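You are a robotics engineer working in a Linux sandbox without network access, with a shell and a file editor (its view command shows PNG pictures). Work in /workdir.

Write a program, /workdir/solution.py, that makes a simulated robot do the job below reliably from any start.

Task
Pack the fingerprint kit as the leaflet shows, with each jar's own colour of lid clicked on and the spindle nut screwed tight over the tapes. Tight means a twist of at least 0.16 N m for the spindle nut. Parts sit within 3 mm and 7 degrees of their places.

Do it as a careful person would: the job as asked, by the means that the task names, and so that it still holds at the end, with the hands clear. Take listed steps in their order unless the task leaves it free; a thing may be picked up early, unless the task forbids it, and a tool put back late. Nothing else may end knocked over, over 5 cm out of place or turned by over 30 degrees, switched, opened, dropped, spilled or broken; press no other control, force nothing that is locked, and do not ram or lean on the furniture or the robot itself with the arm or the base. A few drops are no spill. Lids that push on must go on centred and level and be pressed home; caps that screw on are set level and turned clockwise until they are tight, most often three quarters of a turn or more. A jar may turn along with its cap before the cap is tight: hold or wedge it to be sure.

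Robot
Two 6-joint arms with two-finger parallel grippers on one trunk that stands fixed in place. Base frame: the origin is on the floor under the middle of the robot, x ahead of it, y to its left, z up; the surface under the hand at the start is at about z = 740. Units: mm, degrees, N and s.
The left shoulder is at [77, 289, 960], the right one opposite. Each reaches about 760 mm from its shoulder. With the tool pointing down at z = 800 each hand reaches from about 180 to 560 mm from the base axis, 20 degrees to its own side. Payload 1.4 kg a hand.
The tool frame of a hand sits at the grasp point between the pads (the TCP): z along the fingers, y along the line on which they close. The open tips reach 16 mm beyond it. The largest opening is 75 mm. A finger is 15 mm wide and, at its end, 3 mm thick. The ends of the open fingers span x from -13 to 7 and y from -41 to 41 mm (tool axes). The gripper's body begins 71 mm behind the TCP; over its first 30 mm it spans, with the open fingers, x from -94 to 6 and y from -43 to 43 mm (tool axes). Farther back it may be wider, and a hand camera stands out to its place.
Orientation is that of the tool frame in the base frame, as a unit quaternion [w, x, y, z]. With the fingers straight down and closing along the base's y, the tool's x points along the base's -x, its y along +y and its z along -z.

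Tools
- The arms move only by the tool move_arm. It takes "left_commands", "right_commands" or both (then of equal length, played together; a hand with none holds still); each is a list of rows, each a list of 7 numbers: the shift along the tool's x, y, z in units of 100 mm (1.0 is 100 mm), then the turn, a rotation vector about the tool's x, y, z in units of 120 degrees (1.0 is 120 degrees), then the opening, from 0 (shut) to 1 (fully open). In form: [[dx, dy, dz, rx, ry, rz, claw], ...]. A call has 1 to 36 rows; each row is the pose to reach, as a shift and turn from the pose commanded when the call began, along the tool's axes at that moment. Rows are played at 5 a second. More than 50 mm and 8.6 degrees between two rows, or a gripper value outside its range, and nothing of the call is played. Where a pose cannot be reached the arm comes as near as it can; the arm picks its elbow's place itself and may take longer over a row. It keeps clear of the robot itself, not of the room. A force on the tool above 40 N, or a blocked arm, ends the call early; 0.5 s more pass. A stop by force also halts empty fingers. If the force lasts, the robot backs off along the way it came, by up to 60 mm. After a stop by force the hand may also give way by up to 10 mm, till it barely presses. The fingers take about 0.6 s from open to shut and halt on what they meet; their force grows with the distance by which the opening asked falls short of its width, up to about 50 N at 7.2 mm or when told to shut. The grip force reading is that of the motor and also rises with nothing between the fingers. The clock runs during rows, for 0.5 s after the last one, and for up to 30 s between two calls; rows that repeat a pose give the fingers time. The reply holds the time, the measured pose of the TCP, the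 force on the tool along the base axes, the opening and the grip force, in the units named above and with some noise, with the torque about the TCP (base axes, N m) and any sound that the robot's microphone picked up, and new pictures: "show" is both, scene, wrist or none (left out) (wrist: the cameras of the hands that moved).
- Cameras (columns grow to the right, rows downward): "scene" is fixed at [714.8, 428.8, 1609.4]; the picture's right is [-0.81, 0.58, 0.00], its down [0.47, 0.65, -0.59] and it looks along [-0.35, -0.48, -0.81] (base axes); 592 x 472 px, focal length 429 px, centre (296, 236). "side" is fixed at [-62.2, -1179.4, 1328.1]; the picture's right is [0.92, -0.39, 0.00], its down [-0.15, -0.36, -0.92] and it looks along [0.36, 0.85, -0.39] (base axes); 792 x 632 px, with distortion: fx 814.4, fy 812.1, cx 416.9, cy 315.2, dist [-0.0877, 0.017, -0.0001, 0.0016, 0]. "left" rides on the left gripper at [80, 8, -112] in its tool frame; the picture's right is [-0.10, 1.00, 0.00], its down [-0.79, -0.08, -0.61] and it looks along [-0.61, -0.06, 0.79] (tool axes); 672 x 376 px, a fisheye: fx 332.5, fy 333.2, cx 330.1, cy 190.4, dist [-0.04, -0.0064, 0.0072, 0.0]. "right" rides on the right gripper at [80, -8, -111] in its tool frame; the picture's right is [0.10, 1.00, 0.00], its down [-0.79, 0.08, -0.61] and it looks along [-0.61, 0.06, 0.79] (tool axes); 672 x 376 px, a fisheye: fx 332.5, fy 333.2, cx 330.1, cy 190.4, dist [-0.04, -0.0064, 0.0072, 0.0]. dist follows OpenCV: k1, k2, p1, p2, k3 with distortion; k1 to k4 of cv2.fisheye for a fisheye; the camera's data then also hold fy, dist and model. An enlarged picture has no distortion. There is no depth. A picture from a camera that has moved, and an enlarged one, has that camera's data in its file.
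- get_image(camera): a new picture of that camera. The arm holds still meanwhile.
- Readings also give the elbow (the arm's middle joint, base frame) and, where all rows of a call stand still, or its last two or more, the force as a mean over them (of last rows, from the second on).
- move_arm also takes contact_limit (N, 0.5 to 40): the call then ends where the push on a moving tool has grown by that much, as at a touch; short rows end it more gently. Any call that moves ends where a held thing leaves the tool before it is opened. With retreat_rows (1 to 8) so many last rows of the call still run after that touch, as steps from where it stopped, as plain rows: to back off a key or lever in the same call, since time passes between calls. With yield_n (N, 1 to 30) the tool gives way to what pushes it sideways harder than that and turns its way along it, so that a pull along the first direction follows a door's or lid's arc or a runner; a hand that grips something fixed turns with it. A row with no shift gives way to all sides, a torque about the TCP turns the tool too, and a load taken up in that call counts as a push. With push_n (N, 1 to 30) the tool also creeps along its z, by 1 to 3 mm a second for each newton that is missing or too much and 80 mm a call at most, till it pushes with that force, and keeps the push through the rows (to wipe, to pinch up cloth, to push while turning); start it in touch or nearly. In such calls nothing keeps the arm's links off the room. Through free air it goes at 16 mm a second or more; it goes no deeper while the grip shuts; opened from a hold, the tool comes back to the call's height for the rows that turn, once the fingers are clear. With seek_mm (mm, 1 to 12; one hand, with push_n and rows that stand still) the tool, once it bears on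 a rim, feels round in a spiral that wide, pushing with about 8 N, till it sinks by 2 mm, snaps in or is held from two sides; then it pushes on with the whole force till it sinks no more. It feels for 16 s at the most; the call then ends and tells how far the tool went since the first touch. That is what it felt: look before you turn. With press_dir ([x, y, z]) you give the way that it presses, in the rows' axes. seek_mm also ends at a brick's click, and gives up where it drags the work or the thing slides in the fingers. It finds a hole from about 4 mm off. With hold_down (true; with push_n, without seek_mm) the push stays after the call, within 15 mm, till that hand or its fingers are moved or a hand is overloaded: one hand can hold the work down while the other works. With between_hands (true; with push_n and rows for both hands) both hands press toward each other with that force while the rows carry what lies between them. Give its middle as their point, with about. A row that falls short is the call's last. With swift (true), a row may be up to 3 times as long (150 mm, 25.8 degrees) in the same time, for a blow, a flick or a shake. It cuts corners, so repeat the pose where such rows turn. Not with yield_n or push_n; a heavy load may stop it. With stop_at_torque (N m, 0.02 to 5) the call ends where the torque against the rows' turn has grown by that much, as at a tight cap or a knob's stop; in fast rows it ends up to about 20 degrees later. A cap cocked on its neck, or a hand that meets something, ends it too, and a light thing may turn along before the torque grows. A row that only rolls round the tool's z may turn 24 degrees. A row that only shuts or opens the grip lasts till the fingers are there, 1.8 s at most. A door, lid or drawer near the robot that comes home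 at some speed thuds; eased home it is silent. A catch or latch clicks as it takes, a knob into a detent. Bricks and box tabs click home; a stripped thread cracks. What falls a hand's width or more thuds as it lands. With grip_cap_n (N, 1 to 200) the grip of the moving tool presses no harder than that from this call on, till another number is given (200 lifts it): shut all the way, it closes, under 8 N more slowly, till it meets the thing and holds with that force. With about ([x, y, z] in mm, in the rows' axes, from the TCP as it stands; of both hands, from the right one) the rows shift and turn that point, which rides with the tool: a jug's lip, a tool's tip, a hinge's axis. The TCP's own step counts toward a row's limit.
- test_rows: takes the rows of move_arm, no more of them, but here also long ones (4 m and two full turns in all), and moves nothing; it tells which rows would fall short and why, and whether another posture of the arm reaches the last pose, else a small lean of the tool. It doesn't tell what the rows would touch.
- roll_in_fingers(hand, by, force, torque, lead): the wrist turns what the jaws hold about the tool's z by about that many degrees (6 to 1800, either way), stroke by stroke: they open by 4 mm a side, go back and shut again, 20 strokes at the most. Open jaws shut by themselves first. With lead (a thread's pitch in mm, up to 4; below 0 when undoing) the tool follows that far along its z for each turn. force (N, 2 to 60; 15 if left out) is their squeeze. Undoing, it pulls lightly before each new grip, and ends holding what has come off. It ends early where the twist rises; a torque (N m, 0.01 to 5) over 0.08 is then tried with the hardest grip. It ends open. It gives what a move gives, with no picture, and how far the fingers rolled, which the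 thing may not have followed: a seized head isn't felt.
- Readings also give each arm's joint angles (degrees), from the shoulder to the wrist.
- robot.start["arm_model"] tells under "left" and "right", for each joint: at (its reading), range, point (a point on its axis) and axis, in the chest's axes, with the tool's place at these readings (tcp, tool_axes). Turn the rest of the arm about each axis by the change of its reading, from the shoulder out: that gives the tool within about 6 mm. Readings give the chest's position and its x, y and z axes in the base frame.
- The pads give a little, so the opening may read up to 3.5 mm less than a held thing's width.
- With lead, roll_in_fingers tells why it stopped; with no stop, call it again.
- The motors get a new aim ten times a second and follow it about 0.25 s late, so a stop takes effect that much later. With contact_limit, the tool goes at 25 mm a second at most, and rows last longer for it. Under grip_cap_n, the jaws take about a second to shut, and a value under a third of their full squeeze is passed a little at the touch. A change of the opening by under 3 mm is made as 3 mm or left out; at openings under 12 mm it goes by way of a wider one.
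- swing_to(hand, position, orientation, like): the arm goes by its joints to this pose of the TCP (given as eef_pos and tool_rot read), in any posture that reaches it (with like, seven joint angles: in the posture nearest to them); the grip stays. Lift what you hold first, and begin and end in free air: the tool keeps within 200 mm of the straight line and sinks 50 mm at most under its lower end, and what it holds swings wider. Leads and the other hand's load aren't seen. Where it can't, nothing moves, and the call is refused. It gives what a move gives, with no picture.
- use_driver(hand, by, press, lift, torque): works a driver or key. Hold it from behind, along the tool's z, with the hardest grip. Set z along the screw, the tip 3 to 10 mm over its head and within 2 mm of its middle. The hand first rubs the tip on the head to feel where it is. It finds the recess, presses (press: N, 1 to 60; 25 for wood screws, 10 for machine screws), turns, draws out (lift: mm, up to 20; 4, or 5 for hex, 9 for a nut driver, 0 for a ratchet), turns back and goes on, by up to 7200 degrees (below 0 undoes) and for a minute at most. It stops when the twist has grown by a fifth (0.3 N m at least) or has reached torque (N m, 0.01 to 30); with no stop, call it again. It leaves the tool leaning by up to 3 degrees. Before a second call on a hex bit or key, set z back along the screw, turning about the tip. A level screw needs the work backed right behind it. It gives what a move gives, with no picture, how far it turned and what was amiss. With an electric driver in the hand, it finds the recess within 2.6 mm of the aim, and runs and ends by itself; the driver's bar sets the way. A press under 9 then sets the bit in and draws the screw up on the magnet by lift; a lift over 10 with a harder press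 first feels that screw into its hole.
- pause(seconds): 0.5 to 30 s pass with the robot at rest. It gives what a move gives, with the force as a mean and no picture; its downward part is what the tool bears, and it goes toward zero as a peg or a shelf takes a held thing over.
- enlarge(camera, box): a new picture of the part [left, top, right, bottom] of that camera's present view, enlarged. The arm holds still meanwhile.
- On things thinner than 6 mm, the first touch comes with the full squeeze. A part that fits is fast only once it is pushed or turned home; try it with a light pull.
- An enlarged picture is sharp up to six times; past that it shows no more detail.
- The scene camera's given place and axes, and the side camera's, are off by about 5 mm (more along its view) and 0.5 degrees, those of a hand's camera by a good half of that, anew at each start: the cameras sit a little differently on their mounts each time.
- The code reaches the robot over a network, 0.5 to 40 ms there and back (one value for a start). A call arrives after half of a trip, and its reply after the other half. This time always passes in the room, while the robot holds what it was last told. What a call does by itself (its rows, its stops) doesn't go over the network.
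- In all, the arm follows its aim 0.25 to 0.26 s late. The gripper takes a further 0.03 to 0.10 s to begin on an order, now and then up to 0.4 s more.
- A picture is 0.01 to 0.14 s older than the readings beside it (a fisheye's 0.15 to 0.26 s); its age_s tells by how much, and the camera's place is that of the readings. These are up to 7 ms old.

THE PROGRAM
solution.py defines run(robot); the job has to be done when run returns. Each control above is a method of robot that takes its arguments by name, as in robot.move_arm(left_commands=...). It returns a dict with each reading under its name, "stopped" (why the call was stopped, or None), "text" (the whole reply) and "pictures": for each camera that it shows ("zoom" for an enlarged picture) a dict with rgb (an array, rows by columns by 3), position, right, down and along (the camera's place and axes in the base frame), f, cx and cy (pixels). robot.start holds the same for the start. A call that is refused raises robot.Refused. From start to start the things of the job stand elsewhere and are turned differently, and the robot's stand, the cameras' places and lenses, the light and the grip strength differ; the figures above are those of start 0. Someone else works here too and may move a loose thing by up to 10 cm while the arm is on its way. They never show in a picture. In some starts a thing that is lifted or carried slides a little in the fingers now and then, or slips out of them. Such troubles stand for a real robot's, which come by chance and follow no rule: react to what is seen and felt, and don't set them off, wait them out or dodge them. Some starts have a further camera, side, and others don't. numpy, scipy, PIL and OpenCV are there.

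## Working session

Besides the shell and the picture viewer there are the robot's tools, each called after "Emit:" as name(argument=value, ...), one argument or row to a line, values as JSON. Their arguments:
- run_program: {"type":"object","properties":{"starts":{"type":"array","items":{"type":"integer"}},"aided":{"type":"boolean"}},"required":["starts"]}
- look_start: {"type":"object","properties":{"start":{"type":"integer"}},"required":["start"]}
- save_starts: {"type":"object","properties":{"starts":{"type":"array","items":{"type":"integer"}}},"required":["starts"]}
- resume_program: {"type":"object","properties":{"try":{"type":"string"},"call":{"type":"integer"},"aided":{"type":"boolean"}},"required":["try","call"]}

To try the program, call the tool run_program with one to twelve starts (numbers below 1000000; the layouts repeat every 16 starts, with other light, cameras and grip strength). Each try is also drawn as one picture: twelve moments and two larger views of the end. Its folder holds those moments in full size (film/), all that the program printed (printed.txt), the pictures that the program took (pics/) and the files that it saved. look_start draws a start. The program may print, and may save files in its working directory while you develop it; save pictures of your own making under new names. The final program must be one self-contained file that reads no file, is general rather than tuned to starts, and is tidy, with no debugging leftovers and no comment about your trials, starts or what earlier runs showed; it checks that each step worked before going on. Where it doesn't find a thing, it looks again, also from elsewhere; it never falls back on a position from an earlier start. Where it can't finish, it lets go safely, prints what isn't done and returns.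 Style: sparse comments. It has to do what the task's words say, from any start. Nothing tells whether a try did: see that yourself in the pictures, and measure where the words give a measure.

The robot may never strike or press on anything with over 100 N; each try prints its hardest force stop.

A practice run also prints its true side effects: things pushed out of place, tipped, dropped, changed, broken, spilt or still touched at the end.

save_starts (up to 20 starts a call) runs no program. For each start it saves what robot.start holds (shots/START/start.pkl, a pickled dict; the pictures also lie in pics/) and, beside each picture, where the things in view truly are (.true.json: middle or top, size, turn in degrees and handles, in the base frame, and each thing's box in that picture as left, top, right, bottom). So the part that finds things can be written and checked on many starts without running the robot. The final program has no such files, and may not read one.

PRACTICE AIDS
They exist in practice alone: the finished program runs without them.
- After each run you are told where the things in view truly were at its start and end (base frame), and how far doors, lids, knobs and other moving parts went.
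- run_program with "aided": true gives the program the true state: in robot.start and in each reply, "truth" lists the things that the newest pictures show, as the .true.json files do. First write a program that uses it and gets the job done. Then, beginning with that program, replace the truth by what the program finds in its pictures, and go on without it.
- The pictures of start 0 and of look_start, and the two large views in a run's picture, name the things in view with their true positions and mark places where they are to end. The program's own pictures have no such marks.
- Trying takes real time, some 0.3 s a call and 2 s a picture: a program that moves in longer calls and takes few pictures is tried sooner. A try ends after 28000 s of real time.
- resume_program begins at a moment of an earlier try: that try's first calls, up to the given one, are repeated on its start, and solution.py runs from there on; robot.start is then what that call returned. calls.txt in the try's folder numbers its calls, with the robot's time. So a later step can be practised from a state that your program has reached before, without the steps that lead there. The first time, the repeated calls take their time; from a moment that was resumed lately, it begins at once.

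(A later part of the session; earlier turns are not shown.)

```bash
cd /workdir && cat src/a_geom.py src/b_shapes.py
```

```text
"""Packs the fingerprint kit. Units are mm, degrees, N and s; poses are 4x4 matrices."""
from collections import namedtuple

import cv2
import numpy as np
from numpy.linalg import norm
from scipy.spatial.transform import Rotation

TABLE, DECK = 740.0, 774.0
SIDES = {'left': 1, 'right': -1}
X, Y, Z = np.eye(3)


class Failure(Exception):
    pass
import time, pickle, os  #DBG
np.set_printoptions(suppress=True, precision=2, linewidth=220)  #DBG
def log(*a):  #DBG
    with open('log.txt', 'a') as f: print(*['%.2f' % v if isinstance(v, (float, np.floating)) else v for v in a], file=f)  #DBG


# ---------------------------------------------------------------- geometry

def unit(v):
    return v / np.maximum(norm(v, axis=-1, keepdims=True), 1e-9)


def rotation(vector):
    v = np.radians(vector)
    angle = norm(v, axis=-1)[..., None, None]
    k = np.cross(np.eye(3), v[..., None, :])
    return np.eye(3) + np.sinc(angle / np.pi) * k + 0.5 * np.sinc(angle / (2 * np.pi)) ** 2 * (k @ k)


def pose(position=(0, 0, 0), turn=np.eye(3)):
    position = np.asarray(position, float)
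    T = np.zeros(np.broadcast_shapes(position.shape[:-1], turn.shape[:-2]) + (4, 4))
    T[..., :3, :3], T[..., :3, 3], T[..., 3, 3] = turn, position, 1
    return T


def spin(axis, angle):
    return pose(turn=rotation(np.multiply.outer(angle, axis)))


def inverse(T):
    back = np.swapaxes(T[..., :3, :3], -1, -2)
    return pose(-(back @ T[..., :3, 3:])[..., 0], back)


def from_twist(d):
    return pose(d[..., :3], rotation(d[..., 3:]))


def to_twist(T):
    turn = Rotation.from_matrix(T[..., :3, :3].reshape(-1, 3, 3)).as_rotvec(degrees=True)
    return np.concatenate([T[..., :3, 3], turn.reshape(T.shape[:-2] + (3,))], -1)


def apply(T, points):
    return points @ np.swapaxes(T[..., :3, :3], -1, -2) + T[..., None, :3, 3]


def locus(T, point):
    return T[:3, :3] @ point + T[:3, 3]


def raised(T, height):
    return pose(np.multiply.outer(height, Z)) @ T


def yaw_of(T):
    return np.degrees(np.arctan2(T[..., 1, 0], T[..., 0, 0]))


def lean_of(T):
    return np.degrees(np.arccos(np.clip(T[..., 2, 2], -1, 1)))


def wrap(angle, period=360):
    return (angle + period / 2) % period - period / 2


def circle(count):
    angle = (np.arange(count) + 0.5) * 2 * np.pi / count
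    return np.stack([np.cos(angle), np.sin(angle), 0 * angle], -1)


def between(a, b, count):
    return np.add(a, np.multiply.outer((np.arange(count) + 0.5) / count, np.subtract(b, a)))


def easing(count):
    pace = np.cumsum(np.minimum(1, 0.4 * np.minimum(np.arange(count) + 1, count - np.arange(count))))
    return pace / pace[-1]


def grid(*axes):
    return np.stack(np.meshgrid(*axes, indexing='ij'), -1).reshape(-1, len(axes)).astype(float)


# ---------------------------------------------------------------- kinematics

DOWN = pose(turn=np.diag([-1.0, 1.0, -1.0]))
JOINT_POINTS = np.array([(0, 0, 0), (20, 0, 0), (20, 0, 264), (265, 0, 324), (265, 0, 250), (265, 0, 250)], float)
JOINT_ZERO = np.array([0, 0, 90, 90, 90, 0], float)
JOINT_LOW = np.array([-110, -60, 22, -86, 15, -116], float)
JOINT_HIGH = np.array([110, 110, 165, 86, 165, 116], float)


def tool_pose(position, heading, pitch):
    """Fingers down, leaning towards the heading by the pitch, and closing along a level line."""
    return pose(position) @ spin(Z, heading) @ spin(-Y, pitch) @ DOWN


def shoulder(side):
    return np.array([60.0, 300.0 * side, 960.0])


def joint_axes(side):
    return np.array([-side * Z, Y, Y, Y, side * X, side * Z])


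def links(side, q):
    """The frames of the six links, each at its joint, and that of the tool."""
    turns = rotation((q - JOINT_ZERO)[..., None] * joint_axes(side))
    frames, T = [], pose(shoulder(side))
    for i, offset in enumerate(np.diff(JOINT_POINTS, axis=0, prepend=0)):
        T = T @ pose(offset, turns[..., i, :, :])
        frames.append(T)
    return frames + [T @ pose([-44, 0, -166.3]) @ DOWN]


def forward(side, q):
    return links(side, q)[-1]


def jacobian(side, q):
    """Columns: the tool's shift and turn, in base axes, for one radian of each joint."""
    *frames, tool = links(side, q)
    axes = np.array([T[:3, :3] @ axis for T, axis in zip(frames, joint_axes(side))])
    return np.vstack([np.cross(axes, tool[:3, 3] - np.array(frames)[:, :3, 3]).T, axes.T])


def backward(side, T):
    """Joint angles for tool poses; NaN where the arm is too short."""
    wrist = T[..., :3, 3] - 166.3 * T[..., :3, 2] - 44 * T[..., :3, 0] - shoulder(side)
    swing = np.arctan2(wrist[..., 1], wrist[..., 0])
    R = spin(-Z, np.degrees(swing)) @ T @ DOWN
    tip = np.arctan2(R[..., 0, 2], R[..., 2, 2])
    out = np.hypot(wrist[..., 0], wrist[..., 1]) - 20 + 74 * np.sin(tip)
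    up = wrist[..., 2] + 74 * np.cos(tip)
    upper, lower = 264, np.hypot(245, 60)
    cosine = (out ** 2 + up ** 2 - upper ** 2 - lower ** 2) / (2 * upper * lower)
    bend = np.arccos(np.where(abs(cosine) <= 1, cosine, np.nan))
    q2 = np.arctan2(out, up) - np.arctan2(lower * np.sin(bend), upper + lower * np.cos(bend))
    q3 = bend + np.arctan2(60, 245)
    q5 = np.pi / 2 - side * np.arcsin(np.clip(R[..., 1, 2], -1, 1))
    q6 = side * np.arctan2(R[..., 1, 0], R[..., 1, 1])
    return np.degrees(np.stack([-side * swing, q2, q3, tip - q2 - q3 + np.pi, q5, q6], -1))


def slack(q):
    """Degrees to the nearest joint limit; negative where the pose is out of reach."""
    return np.nan_to_num(np.minimum(q - JOINT_LOW, JOINT_HIGH - q).min(-1), nan=-99)


# ---------------------------------------------------------------- pictures

class Picture:
    def __init__(self, data):
        self.rgb = data['rgb']
        self.size = np.array(self.rgb.shape[1::-1])
        u, _, vt = np.linalg.svd(np.array([data['right'], data['down'], data['along']], float).T)
        self.nominal = pose(data['position'], u @ vt)
        self.focal = np.array([data['f'], data.get('fy', data['f'])], float)
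        self.centre = np.array([data['cx'], data['cy']]) - 0.5
        self.fisheye = data.get('model') == 'fisheye'
        self.dist = np.resize(np.r_[data.get('dist', []), np.zeros(5)], 5)
        self.linear = cv2.GaussianBlur((self.rgb.astype(np.float32) / 100) ** 1.8, (0, 0), 0.7)

    def project(self, points):
        xy, depth, k = points[..., :2], points[..., 2:], self.dist
        if self.fisheye:
            angle = np.arctan2(norm(xy, axis=-1, keepdims=True), depth)
            m = unit(xy) * angle * np.polyval([k[3], k[2], k[1], k[0], 1], angle ** 2)
        else:
            m = np.clip(xy / np.maximum(depth, 1e-3), -3, 3)
            r2 = np.minimum((m ** 2).sum(-1, keepdims=True), 1.5)
            skew = 2 * m * (m @ k[[3, 2]])[..., None] + r2 * k[[3, 2]]
            m = m * np.polyval([k[4], k[1], k[0], 1], r2) + skew
        return m * self.focal + self.centre

    def holds(self, pixels, margin=3):
        return ((pixels > margin) & (pixels < self.size - 1 - margin)).all(-1)


def sample(image, pixels):
    flat = pixels.reshape(-1, 2).astype(np.float32)
    rows = np.resize(flat, (len(flat) // 1024 + 1, 1024, 2))
    values = cv2.remap(image, rows, None, cv2.INTER_LINEAR, borderMode=cv2.BORDER_REPLICATE)
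    return values.reshape((-1,) + image.shape[2:])[:len(flat)].reshape(pixels.shape[:-1] + image.shape[2:])
from a_geom import *
#MAIN


# ---------------------------------------------------------------- shapes

class Shape:
    """Edges for fitting to pictures, and upright boxes and cylinders for occlusion and collision."""

    def __init__(self):
        self.edges = np.zeros((0, 3, 3))  # point, tangent, direction towards the darker side (or zero)
        self.rods = np.zeros((0, 11))     # point on the axis, axis, free side (or zero), radius, taper
        self.solids = np.zeros((0, 7))    # centre, half sizes, round or not
        self.cores = np.zeros((0, 7))

    def line(self, a, b, spacing=4, dark=(0, 0, 0)):
        points = between(a, b, int(norm(np.subtract(b, a)) / spacing) + 1)
        rows = np.stack(np.broadcast_arrays(points, unit(np.subtract(b, a, dtype=float)), dark), 1)
        self.edges = np.vstack([self.edges, rows])
        return self

    def ring(self, radius, z, at=(0, 0), dark=False):
        out = circle(int(12 + 1.4 * radius))
        rows = np.stack([radius * out + [*at, z], np.cross(Z, out), -out * dark], 1)
        self.edges = np.vstack([self.edges, rows])
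        return self

    def rod(self, a, b, r0, r1, free=(0, 0, 0)):
        length = norm(np.subtract(b, a))
        ends = [[*end, *np.subtract(b, a) / length, *free, radius, (r1 - r0) / length] for end, radius in ((a, r0), (b, r1))]
        self.rods = np.vstack([self.rods, between(*ends, int(length / 3) + 1)])
        return self

    def solid(self, centre, half, is_round=False, core=None):
        self.solids = np.vstack([self.solids, [*centre, *half, is_round]])
        if core is not None:
            self.cores = np.vstack([self.cores, [*centre, *np.subtract(core, 0.3), is_round]])
        return self

    def lathe(self, profile, rings, at=(0, 0)):
        for (r0, z0), (r1, z1) in zip(profile, profile[1:]):
            if z1 - z0 > 3:
                self.rod((*at, z0), (*at, z1), r0, r1)
            if z1 > z0:
                wide, slim, half = max(r0, r1), min(r0, r1), (z1 - z0) / 2
                self.solid((*at, z0 + half), (wide, wide, half), True, (slim, slim, half + 0.25))
        for radius, z in rings:
            self.ring(radius, z, at)
        return self

    def box(self, low, high, bevel=0.0, spacing=4):
        low, high = np.add(low, bevel), np.subtract(high, bevel)
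        corners = grid(*zip(low, high))
        for i, j in grid(range(8), range(8)).astype(int):
            if i < j and (corners[i] != corners[j]).sum() == 1:
                step = 2 * unit(corners[j] - corners[i])
                if bevel:
                    free = unit(np.sign((corners[i] + corners[j] - low - high).round(3)))
                    self.rod(corners[i] + step, corners[j] - step, bevel, bevel, free)
                else:
                    self.line(corners[i] + step, corners[j] - step, spacing)
        half = (high - low) / 2
        return self.solid(low + half, half + bevel, core=half + 0.7 * bevel)

    @property
    def spheres(self):
        return np.vstack([np.pad(self.edges[::3, 0], ((0, 0), (0, 1))), self.rods[::3, [0, 1, 2, 9]]])

    def outline(self, eye):
        centre, axis, free, radius, taper = np.hsplit(self.rods, [3, 6, 9, 10])
        along = ((eye - centre) * axis).sum(1, keepdims=True)
        across = eye - centre - along * axis
        cosine = (radius + taper * along) / np.maximum(norm(across, axis=1, keepdims=True), 1e-6)
        rows = [self.edges]
        for sign in (1, -1):
            out = cosine * unit(across) + sign * np.sqrt(np.maximum(1 - cosine ** 2, 0)) * np.cross(axis, unit(across))
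            exists = (abs(cosine[:, 0]) < 1) & (((out - 0.7 * free) * free).sum(1) >= 0)
            rows.append(np.stack([centre + radius * out, axis + taper * out, 0 * out], 1)[exists])
        rows = np.vstack(rows)
        return rows[~Solids([(pose(), self.cores)]).hide(eye, rows[:, 0])]


class Solids:
    def __init__(self, groups):
        groups = [(T, rows) for T, rows in groups if len(rows)]
        self.frames = np.vstack([np.zeros((0, 4, 4))] + [T @ pose(rows[:, :3]) for T, rows in groups])
        rows = np.vstack([np.zeros((0, 7))] + [rows for _, rows in groups])
        self.half, self.is_round = rows[:, 3:6], rows[:, 6] > 0

    def hide(self, eye, points, margin=0.0):
        """Which points lie behind or inside a solid."""
        frames = inverse(self.frames)
        start = apply(frames, np.atleast_2d(eye))
        way = apply(frames, points) - start + 1e-9
        half = (self.half + [margin, margin, 0])[:, None]
        t0, t1 = (-half - start) / way, (half - start) / way
        near, far = np.minimum(t0, t1).max(-1), np.maximum(t0, t1).min(-1)
        a, b = (way[..., :2] ** 2).sum(-1), (way * start)[..., :2].sum(-1)
        root = np.sqrt(np.maximum(b * b - a * ((start[..., :2] ** 2).sum(-1) - half[..., 0] ** 2), 0))
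        near = np.where(self.is_round[:, None], np.maximum(near, (-b - root) / a), near)
        far = np.where(self.is_round[:, None], np.minimum(far, (-b + root) / a), far)
        return ((near < far) & (near < 1) & (far > 0)).any(0)

    def distance(self, points, limit=60.0):
        flat = points.reshape(-1, 3)
        best = np.full(len(flat), float(limit))
        for T, half, is_round in zip(self.frames, self.half, self.is_round):
            near = np.flatnonzero((abs(flat - T[:3, 3]) < abs(T[:3, :3]) @ half + limit).all(1))
            local = abs((flat[near] - T[:3, 3]) @ T[:3, :3])
            if is_round:
                local[:, 0], local[:, 1] = np.hypot(local[:, 0], local[:, 1]), -1e3
            gap = local - half
            best[near] = np.minimum(best[near], norm(np.maximum(gap, 0), axis=1) + np.minimum(gap.max(1), 0))
        return best.reshape(points.shape[:-1])


def caddy_shape():
    shape = Shape().box((-170, -80, TABLE - DECK), (170, 80, 0), spacing=7)
    shape.edges = shape.edges[shape.edges[:, 0, 2] > TABLE - DECK + 1]
    for x, radius in ((-140, 6.75), (-98, 6.75), (-56, 6.75), (-5, 12.75), (53, 19.75)):
        shape.ring(radius, 0, (x, 42), dark=True)
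    shape.ring(27, 0, (-125, -40), dark=True).ring(27, 0, (-60, -40)).ring(27, 0, (5, -40))
    shape.ring(22.8, 0, (-60, -40), dark=True)
    for x, sign in grid((66, 104, 142), (1, -1)):
        shape.line((x + sign * 8.75, -67, 0), (x + sign * 8.75, -13, 0), dark=-sign * X)
        shape.line((x - 7, sign * 28.75 - 40, 0), (x + 7, sign * 28.75 - 40, 0), dark=-sign * Y)
    return shape.lathe([(12, 0), (12, 47), (9, 50), (3, 50), (3, 61.3), (2.3, 62)], [(12, 47), (9, 50), (2.3, 62)], (125, 40))


def finger_shape(opening):
    outer = [(6.5, 2.5, 13.3), (6.9, 3.6, 5.9), (6.7, 5.2, -3.2), (7.1, 6.8, -13), (7.7, 8.9, -19.5), (7.8, 12.5, -28.4),
             (8.2, 19.7, -46.4)]
    inner = [(-1.8, 0, 15.8), (-4.7, -0.2, 14.8), (-12.3, -0.2, 7), (-17.7, -0.1, 0.9), (-27, 0.4, -9.6), (-41.3, 1.4, -25.7)]
    slices = [(-8, 3, 11, 16), (-15, 4, 4, 11), (-24, 5.5, -6, 4), (-37, 9, -20, -6), (-55, 16, -38, -20), (-94, 23, -71, -38)]
    shape = Shape().solid((-42, 0, -86), (52, 45, 15))
    for sign in (1, -1):
        for line in (outer, inner) if opening > 30 else (outer,):
            points = np.add(line, opening / 2 * Y) * [1, sign, 1]
                shape.line(a, b, 2.5)
        for back, thick, low, high in slices:
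            centre = ((back + 7.5) / 2, sign * (opening + thick) / 2, (low + high) / 2)
            shape.solid(centre, ((7.5 - back) / 2, thick / 2, (high - low) / 2))
    return shape


CADDY = caddy_shape()
JAR = Shape().lathe([(21, 0), (21, 36), (18, 36), (18, 45), (17, 46)], [(21, 1.5), (21, 23), (21, 35.7), (18, 45), (15.9, 46)])
LID = Shape().lathe([(22.4, 0), (22.4, 13), (21, 15)], [(22.4, 0), (21, 15)])
CARD = Shape().box((-8, -28, 0), (8, 28, 66), bevel=1.3)
TAPE = Shape().lathe([(27, 0), (27, 24)], [(27, 0), (27, 24), (14.7, 24), (12.9, 24)])
NUT = Shape().lathe([(18, 0), (18, 16), (16, 18)], [(18, 0), (16, 18)])
TORCH = Shape().lathe([(11.9, 0), (11.9, 62), (14.4, 68), (14.4, 86)], [(11.9, 1), (14.4, 86), (12, 86)])
LOUPE = Shape().lathe([(19, 0), (19, 26), (16, 29), (16, 44)], [(19, 1.4), (19, 26), (16, 44), (12.9, 44)])
BRUSH = Shape().lathe([(6, 0), (6, 82), (6.5, 82), (6.5, 98), (7, 98), (9.5, 113), (12, 128), (12, 128.2), (8, 134)],
                      [(6, 1), (6.5, 82), (7, 98), (12, 128), (8, 134)])
WAND = Shape().lathe([(6, 0), (6, 82), (7.9, 82), (7.9, 101), (7, 102)], [(6, 1), (7.9, 82), (7, 102)])
BRUSH_RACK = Shape().box((-80, -25, 0), (80, 25, 26))
CARD_RACK = Shape().box((-75, -40, 0), (75, 40, 22))
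LEAFLET = Shape().box((0, -109, 0), (2, 311, 300), spacing=12).box((-0.2, -73, 11), (0, 73, 80), spacing=7)
LEAFLET.solid((60, 101, 150), (58, 200, 150))
FURNITURE = Shape().solid((500, 0, TABLE - 50), (600, 1500, 50)).solid((40, 0, 830), (120, 430, 30))
FURNITURE.solid((0, 0, 1200), (45, 45, 400), True).solid((60, 300, 920), (50, 50, 70), True).solid((60, -300, 920), (50, 50, 70), True)
```

```bash
cd /workdir && cat src/c1_track.py src/c2_detect.py
```

```text
from b_shapes import *
#MAIN


# ---------------------------------------------------------------- fitting shapes to pictures

STEP = 1e-3
NUDGES = from_twist(np.vstack([np.zeros(6), STEP * np.eye(6)]))


def image_edges(picture, T, rows):
    """Pixels of the edge points and their normals, which point to the darker side where that is known."""
    points = rows[:, 0]
    pixels, ahead, aside = picture.project(apply(T, np.stack([points, points + 0.1 * rows[:, 1], points + 0.1 * rows[:, 2]])))
    normals = unit(ahead - pixels)[:, ::-1] * [-1, 1]
    return pixels, np.where(((aside - pixels) * normals).sum(1, keepdims=True) < 0, -normals, normals)


def pixel_rates(picture, T, points):
    pixels = picture.project(apply(T @ NUDGES, points))
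    return np.moveaxis(pixels[1:] - pixels[0], 0, -1) / STEP


def contrast(before, after, darkens):
    step = before - after
    size = np.where(darkens, np.maximum(step.mean(-1), 0), norm(step, axis=-1) / 1.7)
    return size, ((before + after).mean(-1) / 2 + 0.03) ** -0.6


def find_edges(picture, pixels, normals, darkens, reach):
    """Offsets along the normals to the likeliest edges, and how strong those are."""
    offsets = np.arange(-np.ceil(reach) - 1.5, np.ceil(reach) + 1.6, 0.5)
    line = pixels[:, None] + normals[:, None] * offsets[:, None]
    aside = 1.5 * (normals[:, None, ::-1] * [-1, 1])
    values = sample(picture.linear, np.stack([line - aside, line, line + aside])).mean(0)
    size, gain = contrast(values[:, :-4], values[:, 4:], darkens[:, None])
    offsets = offsets[3:-3]
    peak = (size[:, 1:-1] >= size[:, 2:]) & (size[:, 1:-1] > size[:, :-2])
    strength = np.where(peak, (size * gain)[:, 1:-1], 0)
    j = (np.sqrt(strength) * np.exp(-(offsets / reach) ** 2)).argmax(1)
    i = np.arange(len(j))
    a, b, c = size[i, j], size[i, j + 1], size[i, j + 2]
    return offsets[j] + np.clip(0.25 * (a - c) / np.minimum(a - 2 * b + c, -1e-9), -0.5, 0.5), strength[i, j]


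def best_shift(picture, pixels, normals, darkens, spread):
    """The shift in the picture, within the given covariance, that lays most edge points on edges."""
    reach = np.minimum(3.5 * np.sqrt(np.diag(spread)), 200) + 1
    step = max(1.0, np.sqrt(reach.prod()) / 14)
    shift, score = np.zeros(2), 0
    image = picture.linear if step < 2.5 else cv2.GaussianBlur(picture.linear, (0, 0), step / 2.5)
    for step, reach, image in ((step, reach, image), (max(1.0, step / 3), np.full(2, step), picture.linear)):
        shifts = shift + grid(*[step * np.arange(-n, n + 1) for n in (reach / step).astype(int)])
        spots = pixels + shifts[:, None]
        size, gain = contrast(*sample(image, np.stack([spots - step * normals, spots + step * normals])), darkens)
        scores = (np.minimum(size * gain, 0.35) / 0.35 * picture.holds(spots)).mean(1)
        scores -= 0.006 * (shifts @ np.linalg.inv(spread + np.eye(2)) * shifts).sum(1)
        shift, score = shifts[scores.argmax()], scores.max()
    return shift, score


class Fit:
    """The pose of a shape in a picture, starting from a guess with a known covariance in the shape's frame."""

    FAINT = 0.05

    def __init__(self, picture, shape, guess, spread, others):
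        self.picture, self.shape, self.guess, self.others = picture, shape, guess, others
        self.spread = spread + 1e-8 * np.eye(6)
        self.pose, self.count, self.share, self.surprise = guess, 0, 0.0, 0.0
        rows = self.visible(guess)
        self.size = len(rows)
        if len(rows) >= 12:
            self.refine(self.search(rows[::len(rows) // 120 + 1]))

    def visible(self, T):
        rows = self.shape.outline(inverse(T)[:3, 3])
        points = apply(T, rows[:, 0])
        keep = self.picture.holds(self.picture.project(points)) & (points[:, 2] > 20)
        return rows[keep][~self.others.hide(np.zeros(3), points[keep], 1.5)]

    def search(self, rows):
        rates = pixel_rates(self.picture, self.guess, rows[:, 0])
        mean_rate = rates.mean(0)
        shift_spread = mean_rate @ self.spread @ mean_rate.T
        gain = self.spread @ mean_rate.T @ np.linalg.inv(shift_spread + 0.01 * np.eye(2))
        rest = self.spread - gain @ mean_rate @ self.spread
        warp = np.sqrt(np.einsum('nai,ij,naj', rates, rest, rates) / len(rows))
        draws = np.random.default_rng(0).multivariate_normal(np.zeros(6), rest, int(min(40, warp ** 2 / 2)) + 1, check_valid='ignore')
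        draws[0] = 0
        found = []
        for draw in draws:
            edges = image_edges(self.picture, self.guess @ from_twist(draw), rows)
            shift, score = best_shift(self.picture, *edges, rows[:, 2].any(1), shift_spread)
            found.append((score, draw, edges[0] + shift))
        _, state, target = max(found, key=lambda item: item[0])
        for _ in range(2):
            state = state + gain @ (target - image_edges(self.picture, self.guess @ from_twist(state), rows)[0]).mean(0)
        self.reach = np.clip(2 + 1.5 * warp, 3, 12)
        return state

    def refine(self, state):
        prior = np.linalg.inv(self.spread)
        for reach in np.geomspace(self.reach, 2, 3 + int(self.reach / 3)):
            T = self.guess @ from_twist(state)
            rows = self.visible(T)
            if len(rows) < 12:
                return
            pixels, normals = image_edges(self.picture, T, rows)
            offsets, strength = find_edges(self.picture, pixels, normals, rows[:, 2].any(1), reach)
            rates = np.einsum('na,nai->ni', normals, pixel_rates(self.picture, T, rows[:, 0]))
            noise = np.hypot(0.25, 0.1 * norm(rates[:, :3], axis=1))
            trust = np.clip(strength / self.FAINT - 0.7, 0, 1) * min(1, 40 / len(rows)) / noise ** 2
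            step = np.zeros(6)
            for scale in (reach / 2, reach / 3, reach / 4, reach / 4):
                weights = trust / (1 + ((offsets - rates @ step) / np.maximum(scale, 1.3 * noise)) ** 2) ** 1.5
                self.information = rates.T @ (weights[:, None] * rates)
                step = np.linalg.solve(self.information + prior, rates.T @ (weights * offsets) - prior @ state)
            state = to_twist(from_twist(state) @ from_twist(step))
        misses = offsets - rates @ step
        self.pose, self.pull = self.guess @ from_twist(state), rates.T @ (weights * misses)
        self.rows, self.hits = rows, (abs(misses) < 2.5 * noise) & (strength > self.FAINT)
        self.count, self.share = self.hits.sum(), self.hits.mean()
        self.surprise = np.sqrt(state @ prior @ state)


class Belief:
    """One Gaussian over the errors of the arms and cameras and the poses of all things."""

    def __init__(self):
        self.mean, self.cov = np.zeros(0), np.zeros((0, 0))

    def add(self, sigma):
        block = slice(len(self.mean), len(self.mean) + len(sigma))
        self.mean, self.cov = np.pad(self.mean, (0, len(sigma))), np.pad(self.cov, (0, len(sigma)))
        self.fade(block, 0, sigma)
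        return block

    def fade(self, block, keep, sigma):
        keep = np.broadcast_to(keep, len(sigma))
        self.mean[block] *= keep
        self.cov[block] *= keep[:, None]
        self.cov[:, block] *= keep
        self.cov[block, block] += np.diag((1 - keep ** 2) * np.square(sigma))

    def loosen(self, block, sigma):
        self.cov[block, block] += np.diag(np.square(sigma))

    def linearise(self, function, origin=None):
        poses = function(self.mean + np.vstack([0 * self.mean, STEP * np.eye(len(self.mean))]))
        twists = to_twist(inverse(poses[0] if origin is None else origin) @ poses)
        return poses[0], twists[0], (twists[1:] - twists[0]).T / STEP

    def predict(self, function):
        T, _, rates = self.linearise(function)
        return T, rates @ self.cov @ rates.T

    def update(self, function, seen, information, pull=np.zeros(6)):
        start = self.mean
        for _ in range(5):
            _, miss, rates = self.linearise(function, seen)
            gain = self.cov @ rates.T @ np.linalg.inv(np.eye(6) + information @ rates @ self.cov @ rates.T)
            before, self.mean = self.mean, start + gain @ (pull - information @ (miss + rates @ (start - self.mean)))
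            if abs(rates @ (self.mean - before)).max() < 0.5:
                break
        self.cov = self.cov - gain @ information @ rates @ self.cov
        self.cov = (self.cov + self.cov.T) / 2
from c1_track import *
#MAIN


# ---------------------------------------------------------------- finding things by colour

WOOD, GLARE, GREEN, BLACK, WHITE, RED, ORANGE, BLUE, PURPLE, YELLOW, BRASS, HIDDEN = range(12)
COLOURS = np.array([  # warmth, magenta and brightness against the table's, then their spreads
    (0.02, -0.02, -0.05, 0.11, 0.05, 0.45), (-0.16, 0.01, 0.45, 0.07, 0.04, 0.3), (-0.35, -0.115, 0.3, 0.08, 0.035, 0.35),
    (-0.36, 0.02, -0.7, 0.1, 0.06, 0.5), (-0.34, -0.01, 0.7, 0.08, 0.035, 0.35), (0.5, 0.7, -0.4, 0.25, 0.2, 0.55),
    (0.56, 0.08, -0.45, 0.17, 0.09, 0.45), (-0.85, 0.04, -0.15, 0.15, 0.07, 0.4), (-0.4, 0.8, -0.9, 0.2, 0.28, 0.4),
    (0.04, -0.22, 0.6, 0.09, 0.05, 0.22), (0.35, -0.33, -0.15, 0.25, 0.1, 0.5)], np.float32)
OPPONENTS = np.array([(0.707, 0, -0.707), (0.707, -1.414, 0.707), (0.333, 0.333, 0.333)], np.float32).T
WORK_LOW, WORK_HIGH = np.array([150, -620]), np.array([800, 600])


class View:
    """A picture taken from a known place, as a map of colour names."""

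    def __init__(self, picture, place, robot_solids):
        self.picture, self.eye, self.to_camera = picture, place[:3, 3], inverse(place)
        shades = np.log(cv2.GaussianBlur(picture.rgb.astype(np.float32), (0, 0), 0.8) + 6) @ OPPONENTS
        shades -= self.table_shade(shades)
        cost = [(((shades - mean) / spread) ** 2).sum(-1) + 2 * np.log(spread.prod()) for mean, spread in COLOURS.reshape(-1, 2, 3)]
        self.names = np.pad(np.argmin(cost, 0).astype(np.uint8)[1:-1, 1:-1], 1, constant_values=HIDDEN)
        self.cover(robot_solids)

    def cover(self, solids):
        for T, half in zip(solids.frames, solids.half):
            corners = apply(self.to_camera @ T, grid(*[(-1, 0, 1)] * 3) * (half + 2))
            if corners[:, 2].max() > 20:
                hull = cv2.convexHull(self.picture.project(corners[corners[:, 2] > 0]).round().astype(np.int32))
                cv2.fillConvexPoly(self.names, hull, HIDDEN)

    def table_shade(self, shades):
        pixels = self.picture.project(apply(self.to_camera, grid(range(200, 800, 6), range(-500, 550, 6), [TABLE])))
        found = sample(shades, np.vstack([pixels[self.picture.holds(pixels)], self.picture.centre]))
        shade = np.array([0.4, -0.02, 0])
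        for _ in range(4):
            weights = np.exp(-(((found - shade)[:, :2] / [0.1, 0.06]) ** 2).sum(1)) + 1e-9
            shade = weights @ found / weights.sum()
        return shade.astype(np.float32)

    def colours(self, points):
        local = apply(self.to_camera, points)
        u, v = np.moveaxis(np.clip(self.picture.project(local).round(), 0, self.picture.size - 1).astype(int), -1, 0)
        names = np.where(local[..., 2] > 20, self.names[v, u], HIDDEN)
        return names, (names != HIDDEN) * np.minimum(1, self.picture.focal[0] / norm(local, axis=-1)) ** 2


class Patch:
    """The part of a thing that has one colour, as an upright box or cylinder."""

    def __init__(self, colour, half, bottom, top, is_round=True):
        self.colour, self.centre, self.half = colour, (bottom + top) / 2 * Z, np.array([*half, (top - bottom) / 2])
        self.body = Solids([(pose(), Shape().solid(self.centre, self.half, is_round).solids)])
        self.step = np.clip(np.median(self.half) / 3, 4, 16)
        lattice = np.outer(np.arange(100), 1.22074 ** -np.arange(1, 4)) % 1
        self.points = self.centre + (2 * lattice - 1) * (self.half + 2.5 * self.step)

    def match(self, views, poses):
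        """How much more of the patch's outline has its colour than of what lies around it."""
        points, sums = apply(poses, self.points), np.zeros((2, 2, len(poses)))
        for view in views:
            names, weights = view.colours(points)
            if weights.any():
                eyes = np.repeat(apply(inverse(poses), view.eye[None]), len(self.points), 1)
                inside = self.body.hide(eyes.reshape(-1, 3), (3 * self.points - 2 * eyes).reshape(-1, 3)).reshape(names.shape)
                weights = weights * np.array([inside, ~inside])
                sums += [(weights * (names == self.colour)).sum(-1), weights.sum(-1)]
        return sums[0, 0] / (sums[1, 0] + 6) - (sums[0, 1] + 6) / (sums[1, 1] + 12)

    def spots(self, views, height, low, high, taken):
        xs, ys = np.arange(low[0], high[0], self.step), np.arange(low[1], high[1], self.step)
        spots, total, weight = grid(xs, ys, [height]), 0, 0.1
        for names, weights in (view.colours(spots) for view in views):
            total, weight = total + weights * (names == self.colour), weight + weights
        share = (total / weight).reshape(len(xs), len(ys))
        peaks = cv2.blur(share, (3, 3)) - cv2.blur(share, (int(4 * self.half.max() / self.step) | 1,) * 2)
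        order = np.argsort(-np.where(taken.distance(spots, 5) > 3, peaks.ravel(), -1))
        return spots[order[:250]]

    def search(self, views, rest, yaws, low, high, taken):
        """The likeliest poses, each the resting pose turned and shifted on the level, with their scores."""
        centre = apply(rest, self.centre[None])[0]
        spots = self.spots(views, centre[2], low, high, taken)[::1 + len(yaws) // 4]
        place = lambda rows: pose(rows[:, :3]) @ spin(Z, rows[:, 3]) @ pose(-centre) @ rest
        rows = np.array([(*spot, yaw) for spot in spots for yaw in yaws])
        scores, found = self.match(views, place(rows)), []
        while len(rows) and len(found) < 4:
            best = rows[scores.argmax()]
            apart = norm(rows[:, :2] - best[:2], axis=1) > 6 * self.step
            rows, scores = rows[apart], scores[apart]
            moves = grid(*[(-self.step, 0, self.step)] * 2, [0], (-6, 0, 6) if len(yaws) > 1 else [0])
            for scale in (1, 1, 0.5, 0.25):
                near = self.match(views, place(best + scale * moves))
                best = best + scale * moves[near.argmax()]
            found.append((near.max(), place(best[None])[0]))
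        return sorted(found, key=lambda item: -item[0])
```

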